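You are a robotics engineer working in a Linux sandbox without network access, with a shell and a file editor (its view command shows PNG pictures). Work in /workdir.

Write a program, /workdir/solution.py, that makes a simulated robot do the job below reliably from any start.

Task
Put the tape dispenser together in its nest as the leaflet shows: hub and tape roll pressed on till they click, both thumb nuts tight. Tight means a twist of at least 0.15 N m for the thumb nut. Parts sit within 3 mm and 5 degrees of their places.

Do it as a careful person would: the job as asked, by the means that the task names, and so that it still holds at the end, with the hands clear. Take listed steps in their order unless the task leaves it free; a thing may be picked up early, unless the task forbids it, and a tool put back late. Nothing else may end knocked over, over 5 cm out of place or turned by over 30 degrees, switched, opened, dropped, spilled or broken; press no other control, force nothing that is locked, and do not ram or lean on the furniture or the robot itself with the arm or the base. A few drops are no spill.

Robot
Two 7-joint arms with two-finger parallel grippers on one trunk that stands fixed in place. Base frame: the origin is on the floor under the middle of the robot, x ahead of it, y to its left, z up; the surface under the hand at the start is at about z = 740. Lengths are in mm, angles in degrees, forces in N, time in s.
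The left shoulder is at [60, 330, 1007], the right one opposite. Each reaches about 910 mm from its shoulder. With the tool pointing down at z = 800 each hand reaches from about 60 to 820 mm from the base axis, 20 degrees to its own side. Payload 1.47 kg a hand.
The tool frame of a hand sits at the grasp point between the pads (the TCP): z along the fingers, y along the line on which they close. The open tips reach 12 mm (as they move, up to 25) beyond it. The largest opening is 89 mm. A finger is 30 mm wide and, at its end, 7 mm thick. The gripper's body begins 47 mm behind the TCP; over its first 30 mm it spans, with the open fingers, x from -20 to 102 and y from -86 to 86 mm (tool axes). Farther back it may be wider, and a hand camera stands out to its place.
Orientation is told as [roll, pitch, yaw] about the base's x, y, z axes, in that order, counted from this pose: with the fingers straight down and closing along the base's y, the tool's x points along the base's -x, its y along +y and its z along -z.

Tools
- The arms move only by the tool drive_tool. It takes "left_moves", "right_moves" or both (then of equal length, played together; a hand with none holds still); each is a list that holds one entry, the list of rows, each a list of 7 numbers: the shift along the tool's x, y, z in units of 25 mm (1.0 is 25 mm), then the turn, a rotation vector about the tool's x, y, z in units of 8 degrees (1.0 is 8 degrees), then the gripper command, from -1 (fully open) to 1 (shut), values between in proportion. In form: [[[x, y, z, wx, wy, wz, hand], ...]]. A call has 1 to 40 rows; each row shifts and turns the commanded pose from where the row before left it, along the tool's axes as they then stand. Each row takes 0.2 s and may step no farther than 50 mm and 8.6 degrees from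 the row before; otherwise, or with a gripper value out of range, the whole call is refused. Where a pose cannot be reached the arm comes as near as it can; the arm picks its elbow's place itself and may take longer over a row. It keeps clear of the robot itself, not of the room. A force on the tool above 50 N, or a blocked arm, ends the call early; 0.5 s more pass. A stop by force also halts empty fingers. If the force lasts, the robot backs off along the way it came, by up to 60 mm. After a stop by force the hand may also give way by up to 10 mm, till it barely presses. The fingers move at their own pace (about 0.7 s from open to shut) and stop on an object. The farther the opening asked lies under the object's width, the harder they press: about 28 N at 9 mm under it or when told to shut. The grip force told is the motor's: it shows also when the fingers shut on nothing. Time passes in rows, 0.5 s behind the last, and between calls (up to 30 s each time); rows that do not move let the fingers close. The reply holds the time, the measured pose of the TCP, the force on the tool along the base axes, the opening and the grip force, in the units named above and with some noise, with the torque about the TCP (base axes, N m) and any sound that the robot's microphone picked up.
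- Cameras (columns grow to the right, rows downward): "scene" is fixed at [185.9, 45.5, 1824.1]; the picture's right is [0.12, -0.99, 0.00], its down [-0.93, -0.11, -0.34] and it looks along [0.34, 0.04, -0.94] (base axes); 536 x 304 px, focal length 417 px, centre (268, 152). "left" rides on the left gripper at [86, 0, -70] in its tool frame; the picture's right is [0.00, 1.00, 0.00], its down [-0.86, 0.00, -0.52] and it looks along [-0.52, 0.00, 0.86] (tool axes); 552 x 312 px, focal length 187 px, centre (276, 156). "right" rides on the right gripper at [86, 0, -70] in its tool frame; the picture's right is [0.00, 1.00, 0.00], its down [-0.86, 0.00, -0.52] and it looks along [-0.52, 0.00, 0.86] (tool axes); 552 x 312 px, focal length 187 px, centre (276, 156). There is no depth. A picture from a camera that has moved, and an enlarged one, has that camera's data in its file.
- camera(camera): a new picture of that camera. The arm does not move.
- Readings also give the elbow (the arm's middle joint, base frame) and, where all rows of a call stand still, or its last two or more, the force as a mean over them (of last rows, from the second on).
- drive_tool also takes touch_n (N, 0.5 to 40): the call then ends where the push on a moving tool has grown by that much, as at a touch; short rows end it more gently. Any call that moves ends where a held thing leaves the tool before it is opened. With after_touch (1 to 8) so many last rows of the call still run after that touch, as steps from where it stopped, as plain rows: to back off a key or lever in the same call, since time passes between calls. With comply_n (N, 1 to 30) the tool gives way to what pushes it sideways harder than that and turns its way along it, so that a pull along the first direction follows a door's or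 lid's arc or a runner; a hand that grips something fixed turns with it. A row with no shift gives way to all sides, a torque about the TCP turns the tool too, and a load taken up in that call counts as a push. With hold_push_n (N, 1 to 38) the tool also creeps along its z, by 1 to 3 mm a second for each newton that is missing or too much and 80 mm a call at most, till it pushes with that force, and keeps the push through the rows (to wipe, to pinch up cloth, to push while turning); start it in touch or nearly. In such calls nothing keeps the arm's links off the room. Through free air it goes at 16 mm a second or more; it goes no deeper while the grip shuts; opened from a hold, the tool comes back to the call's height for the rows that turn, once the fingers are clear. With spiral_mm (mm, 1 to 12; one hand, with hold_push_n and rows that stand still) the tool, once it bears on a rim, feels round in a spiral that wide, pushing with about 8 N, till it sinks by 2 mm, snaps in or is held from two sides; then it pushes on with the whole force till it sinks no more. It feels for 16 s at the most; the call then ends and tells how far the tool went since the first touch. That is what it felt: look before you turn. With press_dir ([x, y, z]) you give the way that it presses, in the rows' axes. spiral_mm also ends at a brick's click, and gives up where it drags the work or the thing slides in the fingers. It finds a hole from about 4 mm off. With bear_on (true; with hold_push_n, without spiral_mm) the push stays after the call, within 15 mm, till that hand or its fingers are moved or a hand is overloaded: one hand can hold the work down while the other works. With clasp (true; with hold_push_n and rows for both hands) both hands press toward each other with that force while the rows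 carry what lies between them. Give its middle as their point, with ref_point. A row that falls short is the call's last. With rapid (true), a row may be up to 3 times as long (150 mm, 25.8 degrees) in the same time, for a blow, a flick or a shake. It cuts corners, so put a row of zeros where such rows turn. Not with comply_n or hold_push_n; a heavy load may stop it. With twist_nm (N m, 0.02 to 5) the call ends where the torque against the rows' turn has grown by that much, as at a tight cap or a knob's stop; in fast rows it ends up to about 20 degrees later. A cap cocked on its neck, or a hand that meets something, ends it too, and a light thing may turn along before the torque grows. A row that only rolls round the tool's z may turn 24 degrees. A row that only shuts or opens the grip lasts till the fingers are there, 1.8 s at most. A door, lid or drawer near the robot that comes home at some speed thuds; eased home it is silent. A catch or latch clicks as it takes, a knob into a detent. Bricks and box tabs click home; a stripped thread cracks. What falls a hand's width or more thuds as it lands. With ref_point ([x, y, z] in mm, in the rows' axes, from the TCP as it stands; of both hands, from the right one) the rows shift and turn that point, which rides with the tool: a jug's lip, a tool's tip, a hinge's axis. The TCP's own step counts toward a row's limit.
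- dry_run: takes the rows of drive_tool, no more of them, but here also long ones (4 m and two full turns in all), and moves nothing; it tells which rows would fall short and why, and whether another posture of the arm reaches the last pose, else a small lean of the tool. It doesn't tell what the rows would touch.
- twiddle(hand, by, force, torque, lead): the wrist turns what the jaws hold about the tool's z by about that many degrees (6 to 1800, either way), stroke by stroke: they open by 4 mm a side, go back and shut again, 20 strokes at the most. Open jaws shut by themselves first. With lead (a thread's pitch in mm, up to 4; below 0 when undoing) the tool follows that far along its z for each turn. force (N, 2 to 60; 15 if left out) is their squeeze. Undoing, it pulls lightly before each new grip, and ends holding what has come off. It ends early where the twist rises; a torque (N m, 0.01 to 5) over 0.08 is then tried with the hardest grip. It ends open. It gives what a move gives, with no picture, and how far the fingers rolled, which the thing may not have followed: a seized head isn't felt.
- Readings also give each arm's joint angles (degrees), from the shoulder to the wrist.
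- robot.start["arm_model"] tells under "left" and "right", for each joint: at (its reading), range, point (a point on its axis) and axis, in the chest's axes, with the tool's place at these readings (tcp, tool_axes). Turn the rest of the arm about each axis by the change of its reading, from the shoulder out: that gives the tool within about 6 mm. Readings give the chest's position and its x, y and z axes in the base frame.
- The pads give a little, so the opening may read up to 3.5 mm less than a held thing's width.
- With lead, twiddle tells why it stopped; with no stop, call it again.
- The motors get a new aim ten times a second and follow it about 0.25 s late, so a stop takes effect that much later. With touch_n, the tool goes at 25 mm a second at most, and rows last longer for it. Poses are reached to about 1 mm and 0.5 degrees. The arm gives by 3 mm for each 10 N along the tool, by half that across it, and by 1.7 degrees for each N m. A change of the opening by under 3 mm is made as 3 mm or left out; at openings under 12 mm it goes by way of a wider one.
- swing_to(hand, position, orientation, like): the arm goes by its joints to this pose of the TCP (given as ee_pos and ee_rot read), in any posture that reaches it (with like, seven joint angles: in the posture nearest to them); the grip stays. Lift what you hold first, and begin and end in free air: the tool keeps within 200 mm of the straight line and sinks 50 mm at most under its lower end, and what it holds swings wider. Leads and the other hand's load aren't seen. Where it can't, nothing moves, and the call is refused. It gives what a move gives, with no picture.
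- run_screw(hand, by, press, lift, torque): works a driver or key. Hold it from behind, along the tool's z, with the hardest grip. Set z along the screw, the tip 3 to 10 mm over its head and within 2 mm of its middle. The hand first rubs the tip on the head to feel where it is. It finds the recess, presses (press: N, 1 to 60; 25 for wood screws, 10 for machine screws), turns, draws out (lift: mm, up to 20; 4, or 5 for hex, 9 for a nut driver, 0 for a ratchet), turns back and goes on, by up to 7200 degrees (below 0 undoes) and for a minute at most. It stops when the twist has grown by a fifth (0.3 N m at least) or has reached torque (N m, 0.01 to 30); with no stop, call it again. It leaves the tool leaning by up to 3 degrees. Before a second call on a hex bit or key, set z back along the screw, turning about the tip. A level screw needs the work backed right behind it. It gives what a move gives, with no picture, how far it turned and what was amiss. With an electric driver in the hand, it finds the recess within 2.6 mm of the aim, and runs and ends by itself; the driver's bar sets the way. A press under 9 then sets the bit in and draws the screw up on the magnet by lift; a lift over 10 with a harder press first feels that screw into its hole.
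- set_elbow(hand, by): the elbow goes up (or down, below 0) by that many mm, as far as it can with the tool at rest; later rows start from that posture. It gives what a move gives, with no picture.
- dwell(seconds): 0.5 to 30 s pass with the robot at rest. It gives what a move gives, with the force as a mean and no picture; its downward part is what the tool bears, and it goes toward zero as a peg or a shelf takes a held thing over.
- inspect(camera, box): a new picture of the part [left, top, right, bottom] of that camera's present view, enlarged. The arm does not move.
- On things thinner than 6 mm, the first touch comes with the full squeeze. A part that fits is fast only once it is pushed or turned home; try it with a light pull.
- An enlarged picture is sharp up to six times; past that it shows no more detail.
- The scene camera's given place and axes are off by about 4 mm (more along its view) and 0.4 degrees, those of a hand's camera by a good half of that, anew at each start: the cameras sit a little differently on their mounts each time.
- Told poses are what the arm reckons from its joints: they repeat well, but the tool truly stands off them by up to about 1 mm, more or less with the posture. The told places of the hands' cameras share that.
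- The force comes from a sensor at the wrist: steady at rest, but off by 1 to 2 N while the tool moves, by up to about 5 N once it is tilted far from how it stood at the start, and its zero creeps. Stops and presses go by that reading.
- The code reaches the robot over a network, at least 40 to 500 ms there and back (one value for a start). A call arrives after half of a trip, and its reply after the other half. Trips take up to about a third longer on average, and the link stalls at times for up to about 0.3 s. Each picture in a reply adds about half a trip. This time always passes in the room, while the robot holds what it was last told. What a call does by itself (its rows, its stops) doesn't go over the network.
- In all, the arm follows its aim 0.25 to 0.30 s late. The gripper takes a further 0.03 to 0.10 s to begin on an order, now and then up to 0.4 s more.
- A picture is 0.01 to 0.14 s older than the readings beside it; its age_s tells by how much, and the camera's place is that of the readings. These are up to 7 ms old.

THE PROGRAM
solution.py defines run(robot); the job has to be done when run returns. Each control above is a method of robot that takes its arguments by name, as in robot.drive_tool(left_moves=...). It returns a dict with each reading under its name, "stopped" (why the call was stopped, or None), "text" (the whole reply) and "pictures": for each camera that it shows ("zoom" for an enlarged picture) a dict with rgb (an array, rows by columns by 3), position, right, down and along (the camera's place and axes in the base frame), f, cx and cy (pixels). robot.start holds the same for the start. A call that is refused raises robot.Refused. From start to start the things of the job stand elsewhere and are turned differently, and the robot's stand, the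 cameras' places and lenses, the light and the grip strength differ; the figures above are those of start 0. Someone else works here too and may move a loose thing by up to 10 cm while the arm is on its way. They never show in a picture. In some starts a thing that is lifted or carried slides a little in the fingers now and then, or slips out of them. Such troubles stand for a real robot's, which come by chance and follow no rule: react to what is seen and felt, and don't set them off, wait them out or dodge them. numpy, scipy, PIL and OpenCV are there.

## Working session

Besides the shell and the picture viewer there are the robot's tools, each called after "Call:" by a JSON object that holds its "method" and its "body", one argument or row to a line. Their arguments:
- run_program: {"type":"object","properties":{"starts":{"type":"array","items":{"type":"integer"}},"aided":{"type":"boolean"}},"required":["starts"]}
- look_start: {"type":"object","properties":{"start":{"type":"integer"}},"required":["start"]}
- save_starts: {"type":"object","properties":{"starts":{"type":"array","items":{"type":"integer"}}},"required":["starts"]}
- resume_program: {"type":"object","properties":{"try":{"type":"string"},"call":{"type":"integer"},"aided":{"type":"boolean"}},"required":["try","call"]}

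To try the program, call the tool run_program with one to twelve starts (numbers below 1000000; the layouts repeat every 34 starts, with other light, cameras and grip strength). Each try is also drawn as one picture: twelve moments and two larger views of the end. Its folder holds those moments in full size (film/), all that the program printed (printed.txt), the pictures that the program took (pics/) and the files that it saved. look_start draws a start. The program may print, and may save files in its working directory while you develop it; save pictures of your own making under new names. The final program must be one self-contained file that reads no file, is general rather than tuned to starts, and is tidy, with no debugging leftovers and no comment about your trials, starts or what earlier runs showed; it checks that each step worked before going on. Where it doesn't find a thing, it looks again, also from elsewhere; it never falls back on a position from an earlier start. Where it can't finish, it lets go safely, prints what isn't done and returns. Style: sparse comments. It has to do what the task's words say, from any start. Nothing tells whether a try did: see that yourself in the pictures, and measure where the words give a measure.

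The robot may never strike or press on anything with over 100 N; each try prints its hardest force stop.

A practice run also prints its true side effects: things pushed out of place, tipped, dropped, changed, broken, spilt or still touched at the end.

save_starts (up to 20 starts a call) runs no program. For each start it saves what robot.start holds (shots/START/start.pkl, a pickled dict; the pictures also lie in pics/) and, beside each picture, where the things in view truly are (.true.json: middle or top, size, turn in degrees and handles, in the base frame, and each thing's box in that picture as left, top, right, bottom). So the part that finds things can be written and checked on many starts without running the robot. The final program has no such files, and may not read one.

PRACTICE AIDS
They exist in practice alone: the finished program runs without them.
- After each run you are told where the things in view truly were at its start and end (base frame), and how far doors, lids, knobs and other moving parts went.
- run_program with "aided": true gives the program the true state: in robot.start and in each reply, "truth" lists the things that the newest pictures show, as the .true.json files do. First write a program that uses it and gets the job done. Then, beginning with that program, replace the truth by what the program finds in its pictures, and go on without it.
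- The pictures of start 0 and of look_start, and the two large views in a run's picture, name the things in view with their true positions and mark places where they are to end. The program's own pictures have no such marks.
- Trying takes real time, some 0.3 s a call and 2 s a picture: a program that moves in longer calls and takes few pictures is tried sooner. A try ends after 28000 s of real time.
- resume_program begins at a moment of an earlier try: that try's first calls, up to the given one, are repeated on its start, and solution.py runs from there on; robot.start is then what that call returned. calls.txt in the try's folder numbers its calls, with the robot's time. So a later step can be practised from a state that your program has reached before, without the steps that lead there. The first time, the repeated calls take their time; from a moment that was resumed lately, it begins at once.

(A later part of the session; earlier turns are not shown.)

```bash
cd /workdir && cat src/e_job.py
```

```text
# ---------------------------------------------------------------- the job

Grip = namedtuple("Grip", "point along width play")
Plan = namedtuple("Plan", "cost arm grip hold opening start goal")


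def cover_grip(angle, radius=53.8, z=41, width=4.7):
    return Grip((*arc(radius, angle, angle, 1, COVER_AXIS)[0], z), angle + 90, width, 5)


# Where the fingertips take each part, the heading of the held faces, their distance and the room to let go.
GRIPS = {FRAME: [Grip((-75.2, 22.5, 33), 51, 5.9, 8)],
         HUB: [Grip((0, 0, 18), 0, 19.5, 8)],
         TAPE: [Grip((0, side * 42, 30), 0, 15, 8) for side in (1, -1)],
         SLEEVE: [Grip((0, 0, 30), 0, 13, 5)],
         ROLLER: [Grip((0, 0, 28), 0, 28, 6)],
         COVER: [cover_grip(angle) for angle in (80, 95, 65, 105, 50)],
         PLATE: [Grip((*RIB_MIDDLE, 5), RIB_HEADING, 12, 8), Grip((*RIB_MIDDLE, 5), RIB_HEADING + 90, 30, 6)],
         NUT: [Grip((0, 0, 2.5), 0, 23, 4)]}
# The grip on a toppled part, and how far past its point a corner of the fingers reaches.
RIGHTING = {SLEEVE: (Grip((0, 0, 28), 0, 13, 5), 4.8), ROLLER: (Grip((0, 0, 28), 0, 28, 6), 12),
            COVER: (cover_grip(30, 54.4, 32, 3.2), 10), NUT: (Grip((0, 0, 2.5), 0, 23, 4), 9.8)}
# Each part with its seat in the frame, in the leaflet's order.
STEPS = [(FRAME, (0, 0, 0)), (HUB, (0, 0, 5.7)), (TAPE, (0, 0, 7.7)), (SLEEVE, (*PIN, 5.7)), (ROLLER, (*STUD_A, 5.7)),
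         (COVER, (*np.negative(COVER_AXIS), 5.7)), (PLATE, (*np.subtract(STUD_A, PLATE_HOLES[0]), 57)),
         (NUT, (*STUD_A, 60.5)), (NUT, (*STUD_B, 60.5))]
# How far over its seat a part meets its post, and how far over it the fingers let it go.
ENTRY = {FRAME: 5, HUB: 35.5, TAPE: 36, SLEEVE: 49.5, ROLLER: 67.5, COVER: 67.5, PLATE: 16, NUT: 12.5}
RELEASE = {FRAME: 0, HUB: 2, TAPE: 7, SLEEVE: 0, ROLLER: 0, COVER: 10, PLATE: 2, NUT: 7}
CLEAR_Z = TABLE_Z + 12 + STUD_TOP + 15
THREAD = 6  # turns of 1 mm that a thumb nut runs down
TIGHT = 0.18
GOOD_MATCH = 0.5


def plain_holds(grips, both_ways=True):
    """Ways to hold a part from above, as (cost, grip, tool pose in the grips' frame), the cheapest first."""
    found, yaws = [], (0, 180) if both_ways else (0,)
    for (rank, grip), yaw, tilt in product(enumerate(grips), yaws, (0, 10, -10, 20, -20, 28, 36, 44, 52)):
        low = 15 * np.sin(np.radians(tilt))
        T = pointing_down(grip.point, grip.along + yaw, tilt) @ pose((low, 0, -tip_reach(grip.width)))
        found.append((abs(tilt) + 2 * rank * both_ways, grip, raised(T, abs(low) - low ** 2 / 15)))
    return sorted(found, key=lambda hold: hold[0])


def shifting_holds(kind, rest):
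    """Holds that move a toppled part as it lies: by its two ends or, if it is round, by its sides."""
    lying = raised(kind.lying(rest, np.zeros(3), 0), -TABLE_Z)
    grips = [Grip((0, 0, 1.7), 0, GRIPS[kind][0].width, 6), Grip((0, 0, 1.7), 90, kind.height, 6)]
    if kind is COVER:
        wall = apply(lying, [cover_grip(angle).point for angle in (66, 110, 42, 130)])
        grips = [Grip((x, 0, max(z - 10, 3)), 0, kind.height, 6) for x, _, z in wall]
    return [(cost, grip, inv(lying) @ T) for cost, grip, T in plain_holds(grips)]


def righting_holds(kind):
    """Slanted holds, with which a hand can have the part both lying and standing."""
    (grip, bite), found = RIGHTING[kind], []
    for yaw, tilt in product((0, 180) if kind.turns else (0,), (-44, -35, -27, 46, 55, 63, 70)):
        ahead = np.sign(tilt) * (bite - 15 * np.cos(np.radians(tilt)))
        tip = flat_pose(*grip.point, grip.along + yaw) @ pointing_down((ahead, 0, 0), 0, tilt)
        found.append((0, grip, tip @ pose((0, 0, -tip_reach(grip.width)))))
    return found


def upending_holds():
    """Slanted holds that take an upside-down nut with one corner of the fingers, to stand it on its edge."""
    grip = GRIPS[NUT][0]
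    return [(0, grip, NUT.flip @ pointing_down((-1, 0, 1.7), 0, tilt) @ pose((15, 0, -tip_reach(grip.width))))
            for tilt in (63, 55)]


def holds(kind, start, goal):
    if kind is NUT and lean(start) > 125:
        return upending_holds()
    if toppled(start) and kind in RIGHTING:
        return shifting_holds(kind, kind.rest_at(start)) if toppled(goal) else righting_holds(kind)
    return plain_holds(GRIPS[kind], bool(kind.turns))


def spins(kind, T):
    """The poses in which the part lies just as at T."""
    ends = [T] + [T @ kind.flip] * int(toppled(T) and kind in (SLEEVE, ROLLER))
    return [E @ flat_pose(0, 0, 0, yaw) for E in ends for yaw in range(0, 1 if kind.turns else 360, 15)]


class Thing:
    def __init__(self, kind, seat=None):
        self.kind, self.seat, self.pose = kind, seat, None
        self.fitted, self.done, self.turned = False, False, 0

    @property
    def middle(self):
        return apply(self.pose, self.kind.middle)

    @property
    def corners(self):
        return apply(self.pose, self.kind.body.corners)


class Job:
    def __init__(self, robot):
        self.setbacks = (Trouble, robot.Refused, ValueError, cv2.error)
        self.arms = [Arm(robot, "left"), Arm(robot, "right")]
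        self.parts = [Thing(kind, pose(seat)) for kind, seat in STEPS]
        self.nest, self.frame = Thing(NEST), self.parts[0]
        self.things = [self.nest, Thing(REST), *self.parts]
        self.leaflet = np.zeros((0, 3))

    def seat(self, thing):
        in_frame = self.frame.fitted and thing is not self.frame
        return (self.frame.pose if in_frame else self.nest.pose @ FRAME_IN_NEST) @ thing.seat

    def covers(self, *without):
        return [(t.pose, t.kind.body) for t in self.parts if t.fitted and t not in without]

    # ------------------------------------------------------------ getting about

    def nearest(self, p):
        """The arm nearest to p, by preference the one at work."""
        return min(self.arms, key=lambda arm: np.linalg.norm(arm.shoulder - p) + 40 * same(arm.aim, arm.home))

    @staticmethod
    def aloft(T, gap=OPEN, load=None):
        """T, raised till the hand and the points it carries pass over everything."""
        low = min(lowest(T, gap), np.inf if load is None else apply(T, load)[:, 2].min())
        return raised(T, max(CLEAR_Z - low, 0))

    def travel(self, arm, T):
        """Goes to T over everything on the table, turning the hand well in front of the leaflet."""
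        for other in self.arms:
            if other is not arm and T is not arm.home and not np.allclose(other.aim, other.home, atol=5):
                self.travel(other, other.home)
        load = apply(arm.held, arm.load.kind.body.corners) if arm.load else None
        ends = [self.aloft(E, arm.gap, load) for E in (arm.aim, T)]
        limit = self.leaflet[:, 0].min(initial=850) - 90
        inner = []
        if angle_between(T, arm.aim) > 30:
            inner = [pose((min(limit - E[0, 3], 0), 0, 0)) @ E for E in ends]
            erect = [self.aloft(straightened(E), arm.gap, load) for E in inner]
            inner = [S if tilt_of(E) > 22 and arm.reaches(S) else E for E, S in zip(inner, erect)]
        route = [arm.aim, ends[0], *inner, ends[1], T]
        arm.move(*[B for A, B in zip(route, route[1:-1]) if not (same(A, B) or same(B, T))], T)
        if not arm.load and abs(arm.joints[2]) > 25:
            arm.swing(T)

    # ------------------------------------------------------------ looking

    def scan(self, arm, x, y, height=390):
        """A view straight down on the table from over (x, y)."""
        T = pointing_down((x, y, TABLE_Z + height), 0, 15) @ pose(-arm.eye[:3, 3])
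        while T[0, 3] > 600 and not arm.reaches(T):
            T = pose((-10, 0, 0)) @ T
        self.travel(arm, T)
        return arm.look(apply(T @ arm.eye, [(0, -72, 100), (0, 8, 100)]))

    def spot(self, views):
        """Updates the loose things that show in the views."""
        loose = [thing for thing in self.things if not thing.fitted]
        found = [(quality, kind, T, view.camera[:3, 3]) for kind in KINDS if any(t.kind is kind for t in loose)
                 for view in views for quality, T in detect(view, kind) if quality > GOOD_MATCH]
        known = [thing for thing in self.things if thing.fitted]
        for quality, kind, T, eye in sorted(found, key=lambda f: -f[0]):
            points = apply(T, kind.patch.corners[::4])
            if any(t.kind.body.hit(apply(inv(t.pose), eye), apply(inv(t.pose), points), 1.3).mean() > 0.6
                   for t in known if t.kind.colour != "wood" or kind.colour == "wood"):
                continue
            middle = apply(T, kind.middle)
            if behind(self.leaflet, eye, middle) or abs(middle[1]) > 640:
                continue
            moves = [(25 if t.pose is None else np.linalg.norm(t.middle - middle), k)
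                     for k, t in enumerate(loose) if t.kind is kind]
            if moves and (min(moves)[0] <= 25 or (quality > 0.7 and min(moves)[0] < 130)):
                known.append(loose.pop(min(moves)[1]))
                known[-1].pose = T
                note("spot", kind.name, quality, T)

    def survey(self):
        """Finds the nest, the leaflet and the parts, and how each camera sits."""
        views = [self.scan(arm, x, y * arm.sign) for arm in self.arms
                 for x, y in ((410, 300), (590, 300), (750, 300), (720 if arm.sign > 0 else 450, 0))]
        self.leaflet = find_leaflet(views)
        views.append(self.scan(self.arms[1], 600, 0))
        quality, nest = max((f for view in views for f in detect(view, NEST)), key=lambda f: f[0], default=(0, 0))
        if quality < GOOD_MATCH:
            raise Trouble("the nest was not found")
        self.nest.pose, self.nest.fitted = nest, True
        for arm in self.arms[::-1]:
            away, close = self.nest.middle - arm.shoulder, []
            x, y, _ = self.nest.middle - unit(away * (1, 1, 0)) * max(np.hypot(*away[:2]) - 650, 0)
            for roll, height in ((90, 250), (90, 150), (0, 150), (-90, 150), (-90, 250)):
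                self.travel(arm, pointing_down((x, y, TABLE_Z + height), heading(away) + roll))
                close.append(arm.look(self.nest.corners))
            self.nest.pose = calibrate(arm.mount, self.nest.pose, close)
            note("calibrated", arm.side, arm.mount, self.nest.pose)
        self.spot(views)
        note("survey", self.leaflet.min(0, initial=9999), self.leaflet.max(0, initial=0), views=views, items=[(t.pose, t.kind) for t in self.things if t.pose is not None])

    def viewpoints(self, arm, p):
        """Up to three tool poses, well apart, from which the camera looks down on the point p."""
        options, eyes, poses = [], [], []
        for x, y, roll, tilt in product(range(-200, 121, 40), range(-120, 121, 40), (0, 60, -60), (15, 30, 45)):
            eye = np.array([p[0] + x, p[1] + y, TABLE_Z + 250])
            T = pointing_down(eye, heading(eye - arm.shoulder) + roll, tilt) @ pose(-arm.eye[:3, 3])
            u, v, w = apply(inv(T @ arm.eye), p)
            if abs(u) < w and -0.55 * w < v < 0.1 * w:
                options.append((np.hypot(x, y) + abs(roll) + 2 * tilt, eye, T))
        for _, eye, T in sorted(options, key=lambda option: option[0]):
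            if len(eyes) < 3 and distance_to(eyes, eye) > 75 and self.rate(arm, T, OPEN, self.leaflet, 10):
                eyes.append(eye)
                poses.append(T)
        return poses

    def examine(self, kind, T):
        """Looks closely whether a part lies at about T. Gives the quality and its pose."""
        middle, views = apply(T, kind.middle), []
        arm = self.nearest(middle)
        for viewpoint in self.viewpoints(arm, middle):
            self.travel(arm, viewpoint)
            views.append(arm.look(middle + grid(*[(kind.radius + 5,) * 2] * 2)[:, :3]))
        if len(views) < 2:
            return 0, T
        quality, T = fit_freely(kind, T, views)
        note("examine", kind.name, quality, T, views=views, items=[(T, kind)])
        return quality, T

    def search(self, thing, near):
        """Looks for a part from one place after another, starting nearest to where it was."""
        kind, seat, thing.pose = thing.kind, self.seat(thing), None
        others = [(t.pose, t.kind.body) for t in self.parts if t.pose is not None and t.kind.colour == kind.colour]
        others += [(self.nest.pose, Shape((12, 17, *RIM)))] * (kind.colour == "grey")
        places = [(x, y) for x in (380, 510, 640, 770) for y in range(-450, 451, 100)]
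        views, tried, best = [], [], (0, None)
        guesses = [(1, raised(seat, 6))] if distance_to(near, seat[:3, 3]) < 60 else []
        for x, y in sorted(places, key=lambda p: np.hypot(*(p - near[:2]))):
            views.append(self.scan(self.arms[int(y + 110 * np.sign(near[1]) < 0)], x, y, 350))
            self.spot(views[-1:])
            note("search", kind.name, x, y, views=views[-1:], items=[(t.pose, t.kind) for t in self.things if t.pose is not None])
            guesses += detect_fallen(views, kind, others, self.leaflet)
            guesses += [] if thing.pose is None else [(0.9, thing.pose)]
            thing.pose, enough = None, max(0.75 - 0.01 * len(views), 0.55)
            for quality, T in sorted(guesses, key=lambda guess: -guess[0]):
                fresh = distance_to(tried, apply(T, kind.middle)) > 4
                if fresh and best[0] < enough and quality > max(0.7 - 0.05 * len(views), 0.35):
                    tried.append(apply(T, kind.middle))
                    best = max(best, self.examine(kind, T), key=lambda found: found[0])
            quality, T = best
            if quality >= enough:
                off, slack = (inv(seat) @ T)[:3, 3], 20 if kind in (HUB, TAPE, NUT) else 2
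                thing.fitted = np.hypot(*off[:2]) < 2 and off[2] < slack and lean(T) < 2 and not kind.turns
                thing.pose = seat if thing.fitted else T
                return
        raise Trouble(f"the {kind.name} was not found")

    def sight(self, thing, plan):
        """Measures a part from over its grasp. Tells whether the plan still holds."""
        arm, kind = plan.arm, thing.kind
        over = self.aloft(plan.start @ plan.hold)
        aside = pose(-60 * unit(over[:3, 0] * (1, 1, 0))) @ over
        if not self.rate(arm, aside, OPEN, self.leaflet, 10):
            aside = pose(-50 * unit((over[:3, 3] - arm.shoulder) * (1, 1, 0))) @ over
        views = []
        for T in (aside, over):
            self.travel(arm, T)
            views.append(arm.look(thing.corners))
        wide = arm.look()
        tilt = 8 if kind is PLATE or 1 < lean(plan.start) % 90 < 89 else 0
        spread = (6, 6, 4 if tilt else 1.5, tilt, tilt, 5 if kind.turns or toppled(plan.start) else 0)
        T, match = fit(kind.marks_at(plan.start), plan.start, views, spread, 4, pose(thing.middle),
                       grid((8, 0.8), (8, 0.8), (3, 1.5)))
        note("sight", kind.name, T, inv(plan.start) @ T, match, views=views + [wide], items=[(T, kind)])
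        self.spot([wide])
        T = raised(T, max(TABLE_Z - apply(T, kind.body.corners)[:, 2].min(), 0))
< truncated lines 276-416 >
...rm, goal):
        thing = arm.load
        self.carry(arm, goal)
        if arm.play(arm.line(arm.aim, raised(goal, 6) @ inv(arm.held)), touch_n=6):
            arm.feel(-10 * UP, 3, 1.5)
        self.let_go(arm, 10)
        thing.pose = raised(goal, TABLE_Z - apply(goal, thing.kind.body.corners)[:, 2].min())

    def insert(self, thing, plan):
        arm, kind = plan.arm, thing.kind
        spin = pose(R=(inv(self.seat(thing)) @ plan.goal)[:3, :3])

        def tool_at(height):
            return raised(self.seat(thing) @ spin, height) @ inv(arm.held)

        def height():
            return (arm.tool @ arm.held)[2, 3] - self.seat(thing)[2, 3]

        self.carry(arm, plan.goal)
        end = RELEASE[kind] - (0 if kind is TAPE else 2)
        for attempt in range(4):
            arm.lower(tool_at(ENTRY[kind] + 15))
            self.sight_seat(thing, arm)
            self.in_hand(arm)
            arm.settle(tool_at(ENTRY[kind] + 2.5))
            for force in (4, 8):
                arm.feel(UP * (end - height()), force, 2.5)
                note("down", inv(self.seat(thing) @ spin) @ arm.tool @ arm.held, arm.force)
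                if not RELEASE[kind] + 3 < height() < ENTRY[kind] - 3:
                    break
            if height() > RELEASE[kind] + 3 and attempt:
                arm.play([arm.aim] * 10, hold_push_n=8, spiral_mm=4, press_dir=(-arm.tool[2, :3]).tolist())
                arm.aim = arm.tool
                note("spiral", inv(self.seat(thing) @ spin) @ arm.tool @ arm.held, arm.force)
            if height() < RELEASE[kind] + 3 or (kind in (HUB, TAPE) and height() < 20):
                return self.let_go(arm, plan.grip.play)
            arm.withdraw(UP * (ENTRY[kind] + 8 - height()))
        raise Trouble(f"the {kind.name} does not go on")

    def rise(self, thing, arm):
        """Looks how far over its seat a part lies. A part that isn't there counts as loose again."""
        kind, seat = thing.kind, self.seat(thing)
        marks = NESTED_FRAME_MARKS if kind is FRAME else kind.marks
        pivot = seat @ pose((*COVER_EYE, 0)) if kind is COVER else seat
        above = apply(seat, kind.middle + 120 * UP)
        for elsewhere in (False, True):
            if elsewhere:
                self.travel(arm, pointing_down(above, heading(above - arm.shoulder)) @ pose((60, 0, 0)))
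            view = arm.look(apply(seat, kind.body.corners), self.covers(self.frame, thing))
            T, (match,) = fit(marks, seat, [view], (0.5, 0.5, 4, 0.2, 0.2, 3 if kind.turns else 0), 3, pivot,
                              grid((1, 1), (1, 1), (20, 1), 0, 0, (6, 1.5) if kind is COVER else 0))
            note("confirm", inv(seat) @ T, match, views=[view], items=[(T, kind)])
            if match > GOOD_MATCH - 0.15:
                thing.fitted = True
                thing.pose = flat_pose(*T[:2, 3], seat[2, 3], heading(T[:, 0])) if kind is FRAME else seat
                return T[2, 3] - seat[2, 3]
        thing.fitted = False
        raise Trouble(f"the {kind.name} is not at its seat")

    def bring(self, thing, aside=False):
        """One pick of the part, which takes it to its seat or to a free spot on the way there. Where no hand
        gets at it, a neighbour is moved instead. Tells whether the part was moved."""
        goal = raised(self.seat(thing), RELEASE[thing.kind])
        plan = not (aside or toppled(thing.pose)) and self.plan(thing, thing.pose, [goal])
        relay = (not plan or plan.cost > 33 or lean(thing.pose) > 20) and self.relay(thing, goal)
        plan = relay or plan
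        if not plan:
            near = [t for t in self.parts if t is not thing and not t.fitted and t.pose is not None
                    and distance_to(t.corners, thing.middle) < 80]
            if aside or not near:
                raise Trouble(f"no hand can take the {thing.kind.name}")
            self.persist(lambda t: self.bring(t, True), min(near, key=lambda t: distance_to(t.corners, thing.middle)))
            return False
        note("plan", thing.kind.name, "relay" if relay else "", plan.cost, plan.arm.side, plan.grip.along, tilt_of(plan.hold), plan.opening, plan.goal)
        if not self.sight(thing, plan):
            return False
        self.pick(thing, plan)
        if relay:
            self.set_down(plan.arm, plan.goal)
            if np.allclose(plan.goal[2, :3], ON_END[2]):
                self.search(thing, thing.middle)
        else:
            self.insert(thing, plan)
            self.rise(thing, plan.arm)
        return True

    # ------------------------------------------------------------ driving home

    def stances(self, thing, tip, gap, step=15):
        """For each arm and heading, the cost and the pose of an upright hand with its fingertips at `tip`."""
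        points = self.obstacles(thing, tip)
        for arm in self.arms:
            ahead = heading(tip - arm.shoulder)
            poses = [pointing_down(tip + tip_reach(gap) * UP, ahead + roll) for roll in range(-135, 136, step)]
            yield arm, [(self.rate(arm, T, gap, points, 2, 40), T) for T in poses]

    def press_home(self, thing):
        kind = thing.kind
        gap = 0 if kind is HUB else OPEN
        top = apply(thing.pose, UP * kind.height)
        options = [(cost + np.linalg.norm(T - arm.aim) / 100, arm, T)
                   for arm, rated in self.stances(thing, top, gap) for cost, T in rated if cost]
        if not options:
            raise Lost(f"no hand can press the {kind.name}")
        _, arm, T = min(options, key=lambda option: option[0])

        def clicked():
            return any(sound in a.heard for a in self.arms for sound in ("snap", "click"))

        self.travel(arm, self.aloft(T))
        arm.jaws(gap)
        arm.settle(raised(T, 24))
        if arm.feel(-32 * UP, 4, 3):
            raise Trouble(f"the {kind.name} is not where it was put")
        note("top", arm.tool[2, 3] - T[2, 3])
        arm.press(clicked)
        note("pressed", clicked(), arm.tool[2, 3] - T[2, 3])
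        self.let_go(arm)
        if not clicked():
            raise Trouble(f"the {kind.name} has not clicked")

    def tighten(self, nut):
        """Runs the nut down in strokes that keep the fingers clear of the plate's rib, till it is tight."""
        grip = GRIPS[NUT][0]
        gap = grip.width + grip.play
        arcs = [(arm, [T for _, T in run]) for arm, rated in self.stances(nut, apply(nut.pose, 4 * UP), gap, 3)
                for free, run in groupby(rated, lambda r: bool(r[0])) if free]
        arm, arc_poses = max(arcs, key=lambda a: min(len(a[1]), 49) - abs(a[0].roll(a[1][len(a[1]) // 2])) / 100
                             - np.linalg.norm(a[1][0] - a[0].aim) / 200)
        middle, stroke = arc_poses[len(arc_poses) // 2], min(3 * (len(arc_poses) - 1), 144)
        self.travel(arm, self.aloft(middle))
        first = middle @ flat_pose(0, 0, 0, -stroke / 2)

        def thread_left():
            return max(THREAD - nut.turned / 360, 0)

        def twist(angle, step, torque):
            """One stroke. Tells whether it met that torque."""
            nonlocal first
            unloaded = arm.force
            arm.jaws(0)
            free = arm.play([arm.aim @ flat_pose(0, 0, a / 360, a) for a in steps(0, angle, step)], twist_nm=torque)
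            angle = turn_vector(first[:3, :3].T @ arm.tool[:3, :3])[2]
            nut.turned += angle
            note("stroke", nut.turned, angle, free, arm.force - unloaded, arm.torque, arm.gap, arm.heard)
            first = pose(0.1 * free * np.clip(arm.force - unloaded, -3, 3) * (1, 1, 0)) @ first
            arm.jaws(gap)
            arm.play([raised(first, thread_left()) @ flat_pose(0, 0, 0, a) for a in steps(angle, 0, 22)])
            return not free

        arm.asked_gap = gap + 2
        arm.settle(raised(first, 20))
        if not arm.feel((thread_left() - 20) * UP):
            raise Trouble("the fingers met something at the thumb nut")
        limit, stalls = nut.turned + 8 * 360, 0
        while nut.turned < limit and stalls < 6:
            if twist(stroke, 23 if thread_left() > 1 else 6, 0.12):
                stalls += 1
                for _ in range(3):
                    twist(14, 2, 0.35)
                if twist(30, 2, TIGHT):
                    self.let_go(arm)
                    if self.rise(nut, arm) < 2 or thread_left() < 0.5:
                        return
                    break
        raise Trouble("the thumb nut does not get tight")

    def cover_angle(self, cover, arm):
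        """How far the cover, which swings freely on its stud, stands out from its place."""
        above = apply(self.seat(cover), (0, 0, 150))
        self.travel(arm, pointing_down(above, heading(above - arm.shoulder)) @ pose((-50, 0, 0)))
        self.sight_seat(cover, arm)
        seat = self.seat(cover)
        view = arm.look(apply(seat, COVER.body.corners), self.covers(self.frame, cover))
        T, _ = fit([(face(50, COVER_WALL), PLAIN)], seat, [view], (0.3, 0.3, 0.3, 0, 0, 4), 1,
                   seat @ pose((*COVER_EYE, 0)), grid(0, 0, 0, 0, 0, (8, 0.4)))
        note("cover", inv(seat) @ T, _, views=[view], shapes=[(T, face(50, COVER_WALL).source)])
        return heading((inv(seat) @ T)[:, 0])

    def nudge(self, cover, arm, angle, goal, gap=50):
        """Swings the cover from one angle to another with one pad: inward by its back, outward by its free end."""
        at, middle, yaw = (45, (56 - gap / 2, 0), 90) if angle > 0 else (22.5, (64.9 - 0.9 * angle, gap / 2), 0)
        eye = pose((*COVER_EYE, 0))
        hand = inv(eye) @ flat_pose(*COVER_AXIS, 44 + tip_reach(gap), at) @ pointing_down((*middle, 0), yaw)
        touch, end = (self.seat(cover) @ eye @ flat_pose(0, 0, 0, a) @ hand for a in (angle, goal))
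        run_up, spin = touch[:3, :3] @ (2.5, 4, 0), flat_pose(0, 0, 0, 180 * (abs(arm.roll(end)) > 90))
        arm.asked_gap = gap
        self.travel(arm, self.aloft(pose(run_up) @ touch @ spin, gap))
        arm.settle(pose(run_up + 11 * UP) @ touch @ spin)
        arm.feel(-11 * UP, 6)
        note("nudge down", inv(touch @ spin) @ arm.tool, arm.force)
        if arm.tool[2, 3] < touch[2, 3] + 3.5:
            arm.play(arm.line(arm.aim, touch @ spin, 2) + arm.line(touch @ spin, end @ spin, 1), touch_n=10)
            note("nudge", inv(end @ spin) @ arm.tool, arm.force)
            arm.withdraw(run_up)
        self.let_go(arm)

    def align_cover(self, cover):
        arm, goals = self.nearest(cover.middle), [0, 0]
        angle = self.cover_angle(cover, arm)
        for _ in range(4):
            if abs(angle) < 1.2:
                return
            inward = int(angle > 0)
            self.nudge(cover, arm, angle, goals[inward])
            angle = self.cover_angle(cover, arm)
            goals[inward] -= np.clip(angle, -1, 1)
        raise Trouble("the palm cover stands askew")

    # ------------------------------------------------------------ the whole

    def recover(self):
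        """Frees the hands after a setback; a part that is still held goes back to where it lay."""
        for arm in self.arms:
            if not (arm.load and arm.gap < 1):
                arm.balked.append(arm.tool)
            if arm.load and arm.gap > 1:
                arm.withdraw(10 * UP)
                self.set_down(arm, arm.load.pose)
            elif arm.load:
                arm.load.pose = arm.tool @ arm.held
            self.let_go(arm)

    def persist(self, step, thing):
        """Repeats a step on a part till it is through, finding the part anew after each setback."""
        near, setback, history = self.nest.middle, None, []
        for _ in range(16):
            try:
                if setback:
                    self.recover()
                if thing.pose is not None:
                    near = thing.middle
                if not thing.fitted and (setback or thing.pose is None):
                    setback = None
                    self.search(thing, near)
                    near = thing.middle
                if step(thing):
                    return
            except self.setbacks as trouble:
                note("TROUBLE", trouble, "" if isinstance(trouble, Trouble) else _tb.format_exc())
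                setback = trouble
                history.append(str(trouble))
                if history.count(history[-1]) > 3:
                    break
        raise Lost(setback or f"the {thing.kind.name} could not be taken")

    def clear_away(self, thing):
        """Takes a part out of the room that the dispenser needs."""
        room = Shape((0, 90, grown(FRAME_OUTLINE, 16)))
        points = apply(inv(self.seat(self.frame)) @ thing.pose, thing.kind.body.points)
        thing.fitted = False
        if not room.hit(1e4 * UP, points, 1).any():
            return True
        self.bring(thing, aside=True)
        return False

    def install(self, thing):
        if not thing.fitted:
            self.bring(thing)
        if thing.fitted:
            finish = {HUB: self.press_home, TAPE: self.press_home, COVER: self.align_cover, NUT: self.tighten}
            if thing.kind in finish:
                finish[thing.kind](thing)
            for arm in self.arms:
                arm.heard = ""
            thing.done = True
        return thing.done

    def begin(self):
        for arm in self.arms:
            y = arm.sign * np.clip(arm.sign * arm.tool[1, 3], 300, 450)
            arm.move(pose((400, y, TABLE_Z + 320), arm.tool[:3, :3]))
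        for arm in self.arms:
            arm.swing(arm.home)
        self.survey()

    def do(self):
        try:
            self.begin()
        except self.setbacks:
            note("TROUBLE", _tb.format_exc())
            self.begin()
        for thing in self.parts[1:]:
            if thing.pose is not None or thing.kind is not NUT:  # a nut can lie hidden under the plate
                self.persist(self.clear_away, thing)
        for thing in self.parts:
            self.persist(self.install, thing)
        cover = next(thing for thing in self.parts if thing.kind is COVER)
        cover.done = False  # tightening can shake it out of place
        self.persist(self.install, cover)

    def park(self):
        """Puts down what is still held and takes the hands away."""
        for arm in sorted(self.arms, key=lambda a: not a.load):
            try:
                if arm.load:
                    self.recover()
                self.let_go(arm)
                self.travel(arm, arm.home)
            except self.setbacks as trouble:
                print(f"The {arm.side} arm is not parked: {trouble}.")


def run(robot):
    job = Job(robot)
    try:
        job.do()
    except (Lost, *job.setbacks) as trouble:
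        note("Lost:", trouble)
        print(f"Stopped: {trouble}.")
    job.park()
    left = [thing.kind.name for thing in job.parts if not thing.done]
    print(f"Not done: {', '.join(left)}." if left else "The dispenser is assembled.")
```

```bash
cd /workdir && sed -n 272,420p src/e_job.py
```

```text
                       grid((8, 0.8), (8, 0.8), (3, 1.5)))
        note("sight", kind.name, T, inv(plan.start) @ T, match, views=views + [wide], items=[(T, kind)])
        self.spot([wide])
        T = raised(T, max(TABLE_Z - apply(T, kind.body.corners)[:, 2].min(), 0))
        if kind is NUT and not toppled(T) and agreement(NUT_COLLAR, T, views[1]) > 0.2:
            T = T @ kind.flip
        thing.pose = T if match.min() > GOOD_MATCH - 0.1 * toppled(T) else None
        points = self.obstacles(thing, T[:3, 3])
        return thing.pose is T and self.rate(arm, T @ plan.hold, plan.opening, points, 0.5, CLEAR_Z - T[2, 3])

    def in_hand(self, arm):
        """Measures how the held part lies in the fingers, where it is likelier to slide than to swivel."""
        kind, expected = arm.load.kind, arm.tool @ arm.held
        if arm.gap < 1:
            raise Trouble(f"the {kind.name} slipped out")
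        view, needed = arm.look(apply(expected, kind.body.corners)), GOOD_MATCH - 0.1
        for swivel, tries in ((0.4, grid(0, (1.5, 0.75), (12, 0.6))), (1.5, grid((3, 1), (1, 1), (18, 1), 0, (20, 2)))):
            T, (match,) = fit(kind.marks_at(expected), expected, [view], (0.6, 1, 2, 0.5, swivel, 1), 2,
                              arm.tool @ pose((0, 0, 17)), tries)
            if match > needed:
                note("in hand", pose((0, 0, -17)) @ inv(arm.tool) @ T @ inv(expected) @ arm.tool @ pose((0, 0, 17)), match, arm.gap, views=[view], items=[(T, kind)], held=arm.held, tool=arm.tool)
                arm.held, needed = inv(arm.tool) @ T, match + 0.06

    def sight_seat(self, thing, arm):
        """Measures, from where the hand is now, the nest and the frame in it."""
        covers = self.covers(self.frame) + ([(arm.tool @ arm.held, thing.kind.body)] if arm.load else [])
        view = arm.look(self.nest.corners, covers + self.covers())
        nest, (match,) = fit(NEST.marks, self.nest.pose, [view], (1, 1, 0, 0, 0, 0.2))
        note("nest", inv(self.nest.pose) @ nest, match)
        if match > GOOD_MATCH:
            self.nest.pose = nest
        if not self.frame.fitted:
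            return
        view.covers[1:], T = covers, self.nest.pose @ FRAME_IN_NEST
        T, match = fit(NESTED_FRAME_MARKS, T, [view], (0.5, 0.5, 0, 0, 0, 0.3), 1, T @ pose(FRAME.middle),
                       grid((1, 0.5), (1, 0.5)))
        note("frame", inv(self.nest.pose @ FRAME_IN_NEST) @ T, match, views=[view], items=[(T, FRAME)])
        self.frame.pose = T

    # ------------------------------------------------------------ planning

    def obstacles(self, without, near):
        points = np.vstack([self.leaflet] + [apply(t.pose, t.kind.body.points) for t in self.things
                                             if t is not without and t.pose is not None])
        distance = np.linalg.norm(points[:, :2] - near[:2], axis=1)
        return points[distance < 130 + 1.3 * (points[:, 2] - TABLE_Z)]

    @staticmethod
    def rate(arm, T, gap, points, least=0.5, lift=0):
        """The cost of having the hand at T and `lift` over it, or None where it can't be."""
        if tilt_of(T) > 72 or not (arm.reaches(T) and arm.reaches(raised(T, lift))):
            return None
        room = clearance(T, gap, points[points[:, 2] > lowest(T, gap) - 10])
        balks = sum(angle_between(T, B) < 20 and distance_to(B[:3, 3], T[:3, 3]) < 70 for B in arm.balked)
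        cost = (arm.roll(T) / 100) ** 2 + max(tilt_of(T) - 40, 0) / 5 + 12 / min(room + 1, 10) + 10 * balks
        return cost if room > least else None

    def plan(self, thing, start, goals):
        """The cheapest way to take the part from `start` to one of the goals, or None."""
        kind, best = thing.kind, None
        here = self.obstacles(thing, start[:3, 3])
        there = [self.obstacles(thing, goal[:3, 3]) for goal in goals]

        def ways(arm, hold, place, gap, points):
            return [(cost, gap, T) for T in spins(kind, place)
                    if (cost := self.rate(arm, T @ hold, gap, points, 0.5, CLEAR_Z - T[2, 3]))]

        for (cost, grip, hold), arm in product(holds(kind, start, goals[0]), self.arms):
            if best and best.cost < cost + 2.4:
                break
            picks = [(c + extra, gap, T) for extra, spare in ((0, 18), (3, 7))
                     for c, gap, T in ways(arm, hold, start, grip.width + spare, here)]
            puts = picks and [way for goal, points in zip(goals, there)
                              for way in ways(arm, hold, goal, grip.width + grip.play, points)]
            if puts:
                pick, put = (min(options, key=lambda way: way[0]) for options in (picks, puts))
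                if not best or cost + pick[0] + put[0] < best.cost:
                    best = Plan(cost + pick[0] + put[0], arm, grip, hold, pick[1], pick[2], put[2])
        return best

    def relay(self, thing, goal):
        """A plan that puts the part on a free spot from which it gets on: standing if that can be, else lying.
        An arched cover is tipped over its end, from where it rolls onto its back."""
        kind = thing.kind
        taken = np.vstack([apply(t.pose, t.kind.body.points) for t in self.things if t.pose is not None])
        places = [np.array([x, y, TABLE_Z]) for x in range(380, 740, 40) for y in range(-360, 361, 40)]
        places = [place for place in places if distance_to(taken, place) > max(kind.radius + 10, 40)]
        centre = (450, 0.5 * thing.middle[1] * toppled(thing.pose))
        places = sorted(places, key=lambda p: distance_to(p, centre) - min(distance_to(taken, p), 120))[:10]
        lifts = (0, 3, 6, 12) if kind is NUT and toppled(thing.pose) else (0,)
        rests = [ON_END, ARCHED] if kind.rest_at(thing.pose) is ARCHED else kind.rests[:1 + toppled(thing.pose)]
        for rest, place in product(rests, places):
            puts, onward = [kind.lying(rests[0], place, yaw) for yaw in range(0, kind.turns or 1, 45)], [goal]
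            if rest is not rests[0]:
                onward = [raised(T, min(lifts[-1], 6)) for T in puts]
                puts = [kind.lying(rest, place, yaw) for yaw in range(0, 360, 90)]
            for lift, T in product(lifts, puts):
                first = self.plan(thing, thing.pose, [raised(T, lift)])
                if first and rest is ON_END:
                    if distance_to(taken, place + 50 * T[:3, 1]) > 60:
                        return first
                elif first and (second := self.plan(thing, T, onward)) and (second.cost < 25 or rest is ARCHED):
                    return first
        return None

    # ------------------------------------------------------------ handling

    def pick(self, thing, plan):
        arm, kind = plan.arm, thing.kind
        grasp = thing.pose @ plan.hold
        way = thing.pose[:3, 2] * (kind.height - plan.grip.point[2] + 8)
        if toppled(thing.pose):
            way = 35 * unit(UP - grasp[2, 1] * grasp[:3, 1])
        arm.asked_gap = plan.opening
        arm.settle(pose(way) @ grasp)
        if not arm.feel(-way):
            short = np.linalg.norm(arm.tool[:3, 3] - grasp[:3, 3])
            if short > 3:
                raise Trouble(f"the fingers met something at the {kind.name}")
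            arm.move(raised(arm.aim, 0.7))
        arm.jaws(0)
        if abs(arm.gap - plan.grip.width) > 2.5:
            arm.jaws(plan.opening)
            raise Trouble(f"the fingers missed the {kind.name}")
        x, _, z = (inv(arm.tool) @ grasp)[:3, 3]
        arm.load, arm.held, arm.heard = thing, pose((x, 0, z)) @ inv(plan.hold), ""
        note("closed", arm.gap, inv(arm.tool) @ grasp)
        arm.move(pose(12 * unit(way)) @ arm.aim, stride=8)

    def carry(self, arm, goal):
        """Takes the held part over a goal and looks how it lies in the fingers."""
        self.travel(arm, self.aloft(goal @ inv(arm.held), arm.gap, apply(arm.held, arm.load.kind.body.corners)))
        self.in_hand(arm)

    @staticmethod
    def let_go(arm, play=5):
        if arm.asked_gap == 0 and arm.gap > 1:
            arm.jaws(arm.gap + play)
        arm.load = None
        if lowest(arm.tool, arm.gap) < CLEAR_Z - 2:
            arm.withdraw(UP * (CLEAR_Z - lowest(arm.tool, arm.gap)))
        if arm.asked_gap < OPEN or arm.gap < OPEN - 5:
            arm.jaws(OPEN)

    def set_down(self, arm, goal):
        thing = arm.load
        self.carry(arm, goal)
        if arm.play(arm.line(arm.aim, raised(goal, 6) @ inv(arm.held)), touch_n=6):
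            arm.feel(-10 * UP, 3, 1.5)
```

```bash
cd /workdir && cat src/d_arm.py src/b_parts.py
```

```text
# ---------------------------------------------------------------- arms

OPEN = 89.0
FINGERS_DOWN = np.diag([-1.0, 1.0, -1.0])


class Trouble(Exception):
    """A step did not go as it should, and may be tried again."""


class Lost(Exception):
    """The job can't go on."""


def tip_reach(gap):
    """How far the fingertips stand beyond the TCP; they swing on 55 mm links."""
    return np.sqrt(55 ** 2 - (35.5 - (OPEN - gap) / 2) ** 2) - 30


def hand_boxes(gap):
    """The hand as boxes (x0, x1, y0, y1, z0, z1) in the tool frame, the fingers first."""
    tip, y = tip_reach(gap), gap / 2
    finger = [(-15, 15, y, y + 7.5, tip - 20, tip), (-15, 15, y, y + 12, tip - 45, tip - 20),
              (-19, 19, y, y + 32, -70, tip - 45)]
    mirrored = [(x0, x1, -y1, -y0, z0, z1) for x0, x1, y0, y1, z0, z1 in finger]
    knuckle = 53 + 0.4 * gap
    return np.array(finger + mirrored + [(-25, 25, -52, 52, -80, -47), (-12, 12, -knuckle, knuckle, -72, tip - 54),
                                         (30, 104, -17, 17, -125, -65), (-53, 45, -56, 56, -300, -77)], float)


def clearance(T, gap, points):
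    """The least distance from the hand at pose T to any of the points."""
    P = apply(inv(T), points)
    boxes = hand_boxes(gap)
    outside = np.maximum(np.maximum(boxes[:, None, ::2] - P, P - boxes[:, None, 1::2]), 0)
    return np.sqrt((outside ** 2).sum(2).min(initial=1e6)) if lowest(T, gap) > TABLE_Z + 0.5 else 0.0


def lowest(T, gap):
    """The height of the hand's lowest point."""
    boxes = hand_boxes(gap)
    return T[2, 3] + np.minimum(boxes[:, ::2] * T[2, :3], boxes[:, 1::2] * T[2, :3]).sum(1).min()


def pointing_down(p, yaw, tilt=0.0):
    """A tool pose with the camera toward `yaw`; `tilt` swings the fingers toward the camera's side."""
    return pose(p, turn((0, 0, yaw + 180)) @ FINGERS_DOWN @ turn((0, tilt, 0)))


def tilt_of(T):
    return 180 - lean(T)


def straightened(T):
    """The nearest tool pose with the fingers straight down."""
    return pose(T[:3, 3], turn(unit(np.cross(UP, T[:3, 2])) * tilt_of(T)) @ T[:3, :3])


class Arm:
    def __init__(self, robot, side):
        self.robot, self.side, self.sign = robot, side, 1 if side == "left" else -1
        self.model = {key: np.array(robot.start["arm_model"][side][key], float)
                      for key in ("at", "point", "axis", "tcp", "tool_axes")}
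        self.chest = pose(robot.start["chest position"], np.array(robot.start["chest axes"], float).T)
        self.shoulder = apply(self.chest, self.model["point"][0])
        self.heard, self.load, self.held, self.balked = "", None, None, []
        self.read(robot.start)
        self.aim, self.asked_gap = self.tool, OPEN
        picture = robot.start["pictures"][side]
        self.eye = inv(self.tool) @ camera_pose(picture)
        self.f, self.picture_size = picture["f"], np.array(picture["rgb"].shape[1::-1])
        self.mount = np.zeros(6)
        self.home = pointing_down((380, 450 * self.sign, TABLE_Z + 300), 0)

    def read(self, reply):
        def own(name):
            return np.array(reply[f"{self.side}_{name}"], float)
        R = Rotation.from_euler("xyz", own("ee_rot"), degrees=True).as_matrix() @ FINGERS_DOWN
        self.tool, self.gap, self.joints = pose(own("ee_pos"), R), float(own("finger_gap")), own("joint angles")
        self.force, self.torque = own("contact_force"), own("wrist_torque")
        self.stopped = reply.get("stopped")
        self.heard += str(reply.get("heard") or "")

    def outward(self, T):
        away = T[:3, 3] - self.shoulder
        return unit(away - T[:3, 2] * (away @ T[:3, 2]))

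    def roll(self, T):
        """The last joint's angle at pose T, counter-clockwise from above."""
        return heading(self.outward(T) @ T[:3, :3])

    def reaches(self, T):
        """Whether the arm takes pose T with its elbow and wrist well bent, clear of the other arm."""
        wrist = T[:3, 3] - 247 * T[:3, 2] - 76 * self.outward(T) - self.shoulder
        span, out = np.linalg.norm(wrist), np.hypot(*wrist[:2])
        if span > 640 or out < 150 or abs(self.roll(T)) > 150 or T[1, 3] * self.sign < -200:
            return False
        slope = np.arctan2(wrist[2], out) - np.arccos((351 ** 2 + span ** 2 - 298 ** 2) / (702 * span)) - 0.22
        pointing = np.arctan2(T[2, 2], T[:2, 2] @ wrist[:2] / out)
        return np.degrees(slope - pointing) > 8

    def posture(self, T):
        """Joint angles for pose T with the elbow straight up."""
        def miss(x):
            tool = pose(self.model["tcp"], self.model["tool_axes"].T)
            changes = np.insert(x, 2, 0) - self.model["at"]
            for point, axis, change in reversed(list(zip(self.model["point"], self.model["axis"], changes))):
                tool = pose(point, turn(axis * change)) @ pose(-point) @ tool
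            off = inv(T) @ self.chest @ tool
            return np.r_[off[:3, 3], 5 * turn_vector(off[:3, :3])]
        way = self.model["axis"][0][2]
        guess = [way * heading(T[:3, 3] - self.shoulder), 20, 100, 0, 60, -way * self.roll(T)]
        return np.insert(least_squares(miss, guess).x, 2, 0)

    def swing(self, T):
        angles = Rotation.from_matrix(T[:3, :3] @ FINGERS_DOWN).as_euler("xyz", degrees=True)
        self.read(self.robot.swing_to(hand=self.side, position=T[:3, 3].tolist(), orientation=angles.tolist(),
                                      like=self.posture(T).tolist()))
        self.aim = self.tool if self.stopped else T

    def play(self, poses, **options):
        """Drives through the poses, one a row. Tells whether they all ran."""
        for first in range(0, len(poses), 40):
            rows = []
            for T in poses[first:first + 40]:
                step, self.aim = inv(self.aim) @ T, T
                rows.append(np.r_[step[:3, 3] / 25, turn_vector(step[:3, :3]) / 8, 1 - 2 * self.asked_gap / OPEN])
            self.read(self.robot.drive_tool(**{f"{self.side}_moves": [np.array(rows).tolist()]}, **options))
            if self.stopped:
                self.aim = self.tool
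                return False
        return True

    def line(self, A, B, stride=48.0):
        """Poses from A to B that start and end gently and turn the way the wrist can."""
        yaw = self.roll(B) - self.roll(A) + heading(B[:3, 3] - self.shoulder) - heading(A[:3, 3] - self.shoulder)
        yaw += turn_vector(turn(-yaw * UP) @ B[:3, :3] @ A[:3, :3].T)[2]
        rest, shift = turn_vector(turn(-yaw * UP) @ B[:3, :3] @ A[:3, :3].T), B[:3, 3] - A[:3, 3]
        length = max(np.linalg.norm(shift) / stride, np.linalg.norm(yaw * UP + rest) / 8.4)
        paces = [0.25]
        while sum(paces) < length:
            paces.insert(len(paces) // 2, 0.55 if len(paces) < 3 else 1.0)
        return [pose(A[:3, 3] + t * shift, turn(t * yaw * UP) @ turn(t * rest) @ A[:3, :3])
                for t in np.cumsum(paces) / sum(paces)]

    def move(self, *goals, stride=48.0, **options):
        poses = [T for A, B in zip((self.aim,) + goals, goals) for T in self.line(A, B, stride)]
        if not self.play(poses + poses[-1:], **options):
            raise Trouble(f"the {self.side} arm was stopped: {self.stopped}")
        if np.linalg.norm(self.tool[:3, 3] - self.aim[:3, 3]) > 8:
            self.aim = self.tool
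            raise Trouble(f"the {self.side} arm fell short")

    def lower(self, T):
        """Goes down among the things, slowly enough to stop at a touch."""
        self.move(T, touch_n=10)

    def settle(self, T):
        """Comes down to T in steps, each of which takes out what the one before missed by."""
        offset = np.zeros(3)
        for go, rise in ((self.lower, 9), (self.move, 6), (self.move, 3), (self.move, 0)):
            go(pose(offset + rise * UP) @ T)
            miss = (T[:3, 3] - self.tool[:3, 3]) * (1, 1, 0)
            offset += 0.7 * miss
        note("settled", miss, offset)

    def feel(self, shift, force=4.0, stride=4.0):
        """Shifts the tool till it touches something. Tells whether it got all the way."""
        return self.play(self.line(self.aim, pose(shift) @ self.aim, stride), touch_n=force)

    def withdraw(self, shift):
        """Backs out of a contact; the command may have run ahead of the tool there."""
        goal = pose(shift) @ self.tool
        for _ in range(3):
            self.play(self.line(self.aim, goal, 12) + [goal] * 2)
            if np.linalg.norm(self.tool[:3, 3] - goal[:3, 3]) < 1.5:
                break
            self.aim = self.tool

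    def press(self, done):
        """Presses down ever harder till `done`, steering against the way the arm bends under the load."""
        start, outward = self.aim, self.outward(self.tool)
        for force in (8, 14, 20, 25, 30, 34, 38, 40, 42):
            more = force - self.force[2]
            shift = 0.2 * self.force * (1, 1, 0) - more * (0.27 * outward + 0.7 * UP * (force > 38))
            T = pose(self.aim[:3, 3] + shift, turn(0.06 * more * np.cross(UP, outward)) @ self.aim[:3, :3])
            push = {"hold_push_n": force, "bear_on": True} if force <= 38 else {}
            if not self.play(self.line(self.aim, T, 1.2) + [T] * 2, **push) or done():
                break
        self.play(self.line(self.aim, raised(start, 0.85 * max(self.force[2], 0)), 6))
        self.aim = start

    def jaws(self, gap):
        self.asked_gap = float(np.clip(gap, 0, OPEN))
        self.play([self.aim])

    def look(self, at=None, covers=()):
        """A view from the hand's camera, enlarged on the points `at` if given."""
        if at is None:
            reply, name = self.robot.camera(camera=self.side), self.side
        else:
            Q, size = apply(inv(self.tool @ self.eye @ small_move(self.mount)), at), self.picture_size
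            pixels = np.clip(Q[:, :2] / np.maximum(Q[:, 2:], 1) * self.f + size / 2, 0, size)
            half = size / 2 * np.clip(((np.ptp(pixels, axis=0) + 20) / size).max(), 1 / 6, 1)
            middle = np.clip((pixels.min(0) + pixels.max(0)) / 2, half, size - half)
            window = np.round(np.r_[middle - half, middle + half]).astype(int).tolist()
            reply, name = self.robot.inspect(camera=self.side, box=window), "zoom"
        picture = reply["pictures"][name]
        self.tool = camera_pose(picture) @ inv(self.eye)
        fingers = Shape(*[(z0, z1 + 1, box(x0 - 1, x1 + 1, y0 - 0.5, y1 + 2))
                          for x0, x1, y0, y1, z0, z1 in hand_boxes(self.gap)[:7]])
        return View(picture, self.mount, [(self.tool, fingers), *covers])


# ---------------------------------------------------------------- the dispenser

TABLE_Z = 740.0
STUD_A, STUD_B, PIN, STOP_PIN = (-78, -33), (-43, 41), (-54, -45), (-26, 55)
STUD_TOP = 73
FRAME_OUTLINE = np.vstack([[(15.9, 43.2), (-26.25, 58.6), (-48.2, 49.9), (-77.4, 25.2), (-98.2, -5.5), (-88.5, -37.0),
                            (-84.75, -42.6), (-55.1, -52.1), (8.1, -45.2)], arc(46.1, -66, 58, 11)])
FRAME_WALL = [(-95.5, -8.2), (-85.3, 4.5), (-75.5, 22.75), (-56.3, 38.7),
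              (-59.0, 41.0), (-77.3, 24.7), (-87.2, 7.1), (-98.4, -6.0)]
PLATE_OUTLINE = np.array([(-31.7, -9.8), (-19.9, -19.7), (-20.8, -40.9), (-16.0, -45.7), (-8.2, -45.7),
                          (3.8, -35.8), (9.7, -20.0), (10.8, -3.5), (16.0, 17.6), (31.9, 33.5),
                          (30.9, 43.3), (24.3, 47.2), (16.4, 44.3), (-10.9, 21.0), (-21.1, 2.8)])
PLATE_HOLES = ((-12.0, -36.7), (23.0, 37.3))
COVER_AXIS, COVER_EYE = (0, -38), (-43, 3)
FRAME_IN_NEST = flat_pose(25.07, -4.91, 12)


def tube(z0, z1, outer, inner, at=(0, 0)):
    return z0, z1, circle(outer, at), circle(inner, at)


def face(z, *loops):
    return Shape((z - 0.1, z, *loops))


LIGHT, DARK, PLAIN = 1, -1, 0
UPRIGHT, ON_SIDE, ON_BACK = np.eye(3), turn((0, 90, 0)), turn((-90, 0, 0))
ARCHED, ON_END = (turn((90, 0, 0)) @ turn((0, 0, angle)) for angle in (7.7, 100))


class Kind:
    """A kind of thing. `body` is its bulk and `patch` what shows in its colour. `marks` are the outlines that
    fix its pose, each with what lies inside it: a colour, or LIGHT, DARK or PLAIN for a bare edge. It looks the
    same every `turns` degrees (0 if round), and `falls` are the ways it lies after a fall."""

    def __init__(self, name, colour, body, marks=None, patch=None, turns=0, falls=()):
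        self.name, self.colour, self.body, self.turns = name, colour, body, turns
        self.rests = [UPRIGHT, *falls]
        self.patch = patch or body
        self.marks = marks or [(self.patch, colour)]
        low, high = body.corners.min(0), body.corners.max(0)
        self.middle, self.height = (low + high) / 2, high[2]
        self.radius = np.linalg.norm(body.corners - self.middle, axis=1).max()
        self.flip = pose(self.height * UP, turn((0, 180, 0)))

    def lying(self, rest, at, yaw):
        """Its pose on the table, turned by `rest` and then by `yaw`, with its middle over `at`."""
        R = turn(yaw * UP) @ rest
        return pose((*(at - R @ self.middle)[:2], TABLE_Z - (self.body.corners @ R[2]).min()), R)

    def rest_at(self, T):
        return max(self.rests, key=lambda rest: rest[2] @ T[2, :3]) if toppled(T) else UPRIGHT

    def marks_at(self, T):
        return self.marks[:1] if toppled(T) else self.marks


BOARD = box(-99.9, 99.9, -79.9, 79.9)
RIM = [grown(FRAME_OUTLINE, by) + FRAME_IN_NEST[:2, 3] for by in (11.1, 0.7)]
NEST = Kind("nest", "wood", Shape((0, 12, BOARD), (12, 17, *RIM)), turns=360,
            marks=[(face(12, BOARD), "wood")], patch=face(12, BOARD, RIM[0]) + face(12, RIM[1]))
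REST = Kind("plate rest", "wood", turns=180,
            body=Shape((0, 4, box(-30, 30, -45, 45)), (4, 14, box(-30, 30, -26, -18)), (4, 14, box(-30, 30, 18, 26))))

FRAME_PLASTIC = Shape((5, 57, FRAME_WALL), (5, 41, circle(5, n=12)), (5, 20, circle(2.5, STOP_PIN, 8)))
FRAME_STEEL = Shape((5, 55, circle(2.5, PIN, 12)),
                    *[(5, z, circle(r, at, 12)) for at in (STUD_A, STUD_B) for z, r in ((57, 4), (STUD_TOP, 3))])
FRAME = Kind("frame", "orange", Shape((0, 5, FRAME_OUTLINE)) + FRAME_PLASTIC + FRAME_STEEL, turns=360,
             patch=Shape((0, 5, FRAME_OUTLINE)) + FRAME_PLASTIC)
NESTED_FRAME_MARKS = [(face(5, FRAME_OUTLINE) + FRAME_PLASTIC, LIGHT)]

HUB_STEPS = ((0, 2, 42.1), (2, 32, 37.3), (32, 35, 36.5), (35, 38, 35.7))
HUB = Kind("hub", "orange", Shape(*[tube(*step, 34) for step in HUB_STEPS], (0, 38, circle(10))),
           marks=[(Shape(*[(z0, z1, circle(r)) for z0, z1, r in HUB_STEPS]), "orange"), (face(38, circle(33.95)), DARK),
                  (face(37.8, circle(9.85)), LIGHT), (face(36.9, circle(5.15)), DARK)])
TAPE = Kind("tape roll", "yellow", Shape(tube(0, 48, 49.4, 38)), patch=face(48, circle(49.2), circle(40.7)),
            marks=[(face(48, circle(49.2)), PLAIN), (face(48, circle(40.7)), PLAIN)],
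            falls=[turn((0, 15, 0)), turn((0, 32, 0))])
SLEEVE = Kind("guide sleeve", "grey", Shape((0, 50, circle(6.5))), patch=face(50, circle(7)), falls=[ON_SIDE],
              marks=[(Shape((0.5, 49.5, circle(6.45))), PLAIN), (face(50, circle(6.15)), LIGHT),
                     (face(50, circle(3.93)), DARK)])
ROLLER = Kind("rubber roller", "grey", Shape((0, 50, circle(14))), falls=[ON_SIDE],
              marks=[(Shape((0.4, 49.7, circle(13.95))), PLAIN), (face(48.8, circle(4.32)), DARK)])
COVER_WALL = np.vstack([arc(56, 23.5, 130.7, 20, COVER_AXIS), arc(53.2, 130.7, 23.5, 20, COVER_AXIS)])
COVER = Kind("palm cover", "blue", Shape((0, 50, COVER_WALL), (0, 50, circle(7.35, COVER_EYE))), turns=360,
             falls=[ON_BACK, ARCHED])
RIB_MIDDLE, RIB_HEADING = (-3.0, 0.5), 64.7
RIB = apply(flat_pose(*RIB_MIDDLE, 0, RIB_HEADING), np.c_[box(-15, 15, -6, 6), np.zeros(4)])[:, :2]
PLATE = Kind("side plate", "blue", Shape((0, 4, PLATE_OUTLINE), (4, 13, RIB)), turns=360,
             marks=[(Shape((0.4, 3.8, PLATE_OUTLINE), (3.8, 12, RIB)), "blue"),
                    (Shape(*[(3.7, 3.8, circle(3.6, hole)) for hole in PLATE_HOLES]), PLAIN)])
NUT = Kind("thumb nut", "grey", Shape((0, 12, circle(11.5))), falls=[ON_SIDE],
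           marks=[(Shape((2.2, 11.4, circle(11.4))), PLAIN), (face(12, circle(3.2)), DARK)])
NUT_COLLAR = [(face(12, circle(8)), PLAIN)]  # shows only on a nut that lies upside down
LEAFLET_WIDTH = 420
LEAFLET = np.array([(0.48 * z - 2, y, z) for z in steps(0, 270, 8)
                    for y in steps(-LEAFLET_WIDTH / 2 - 5, LEAFLET_WIDTH / 2 + 5, 8)])
KINDS = (NEST, REST, FRAME, HUB, TAPE, SLEEVE, ROLLER, COVER, PLATE, NUT)
```

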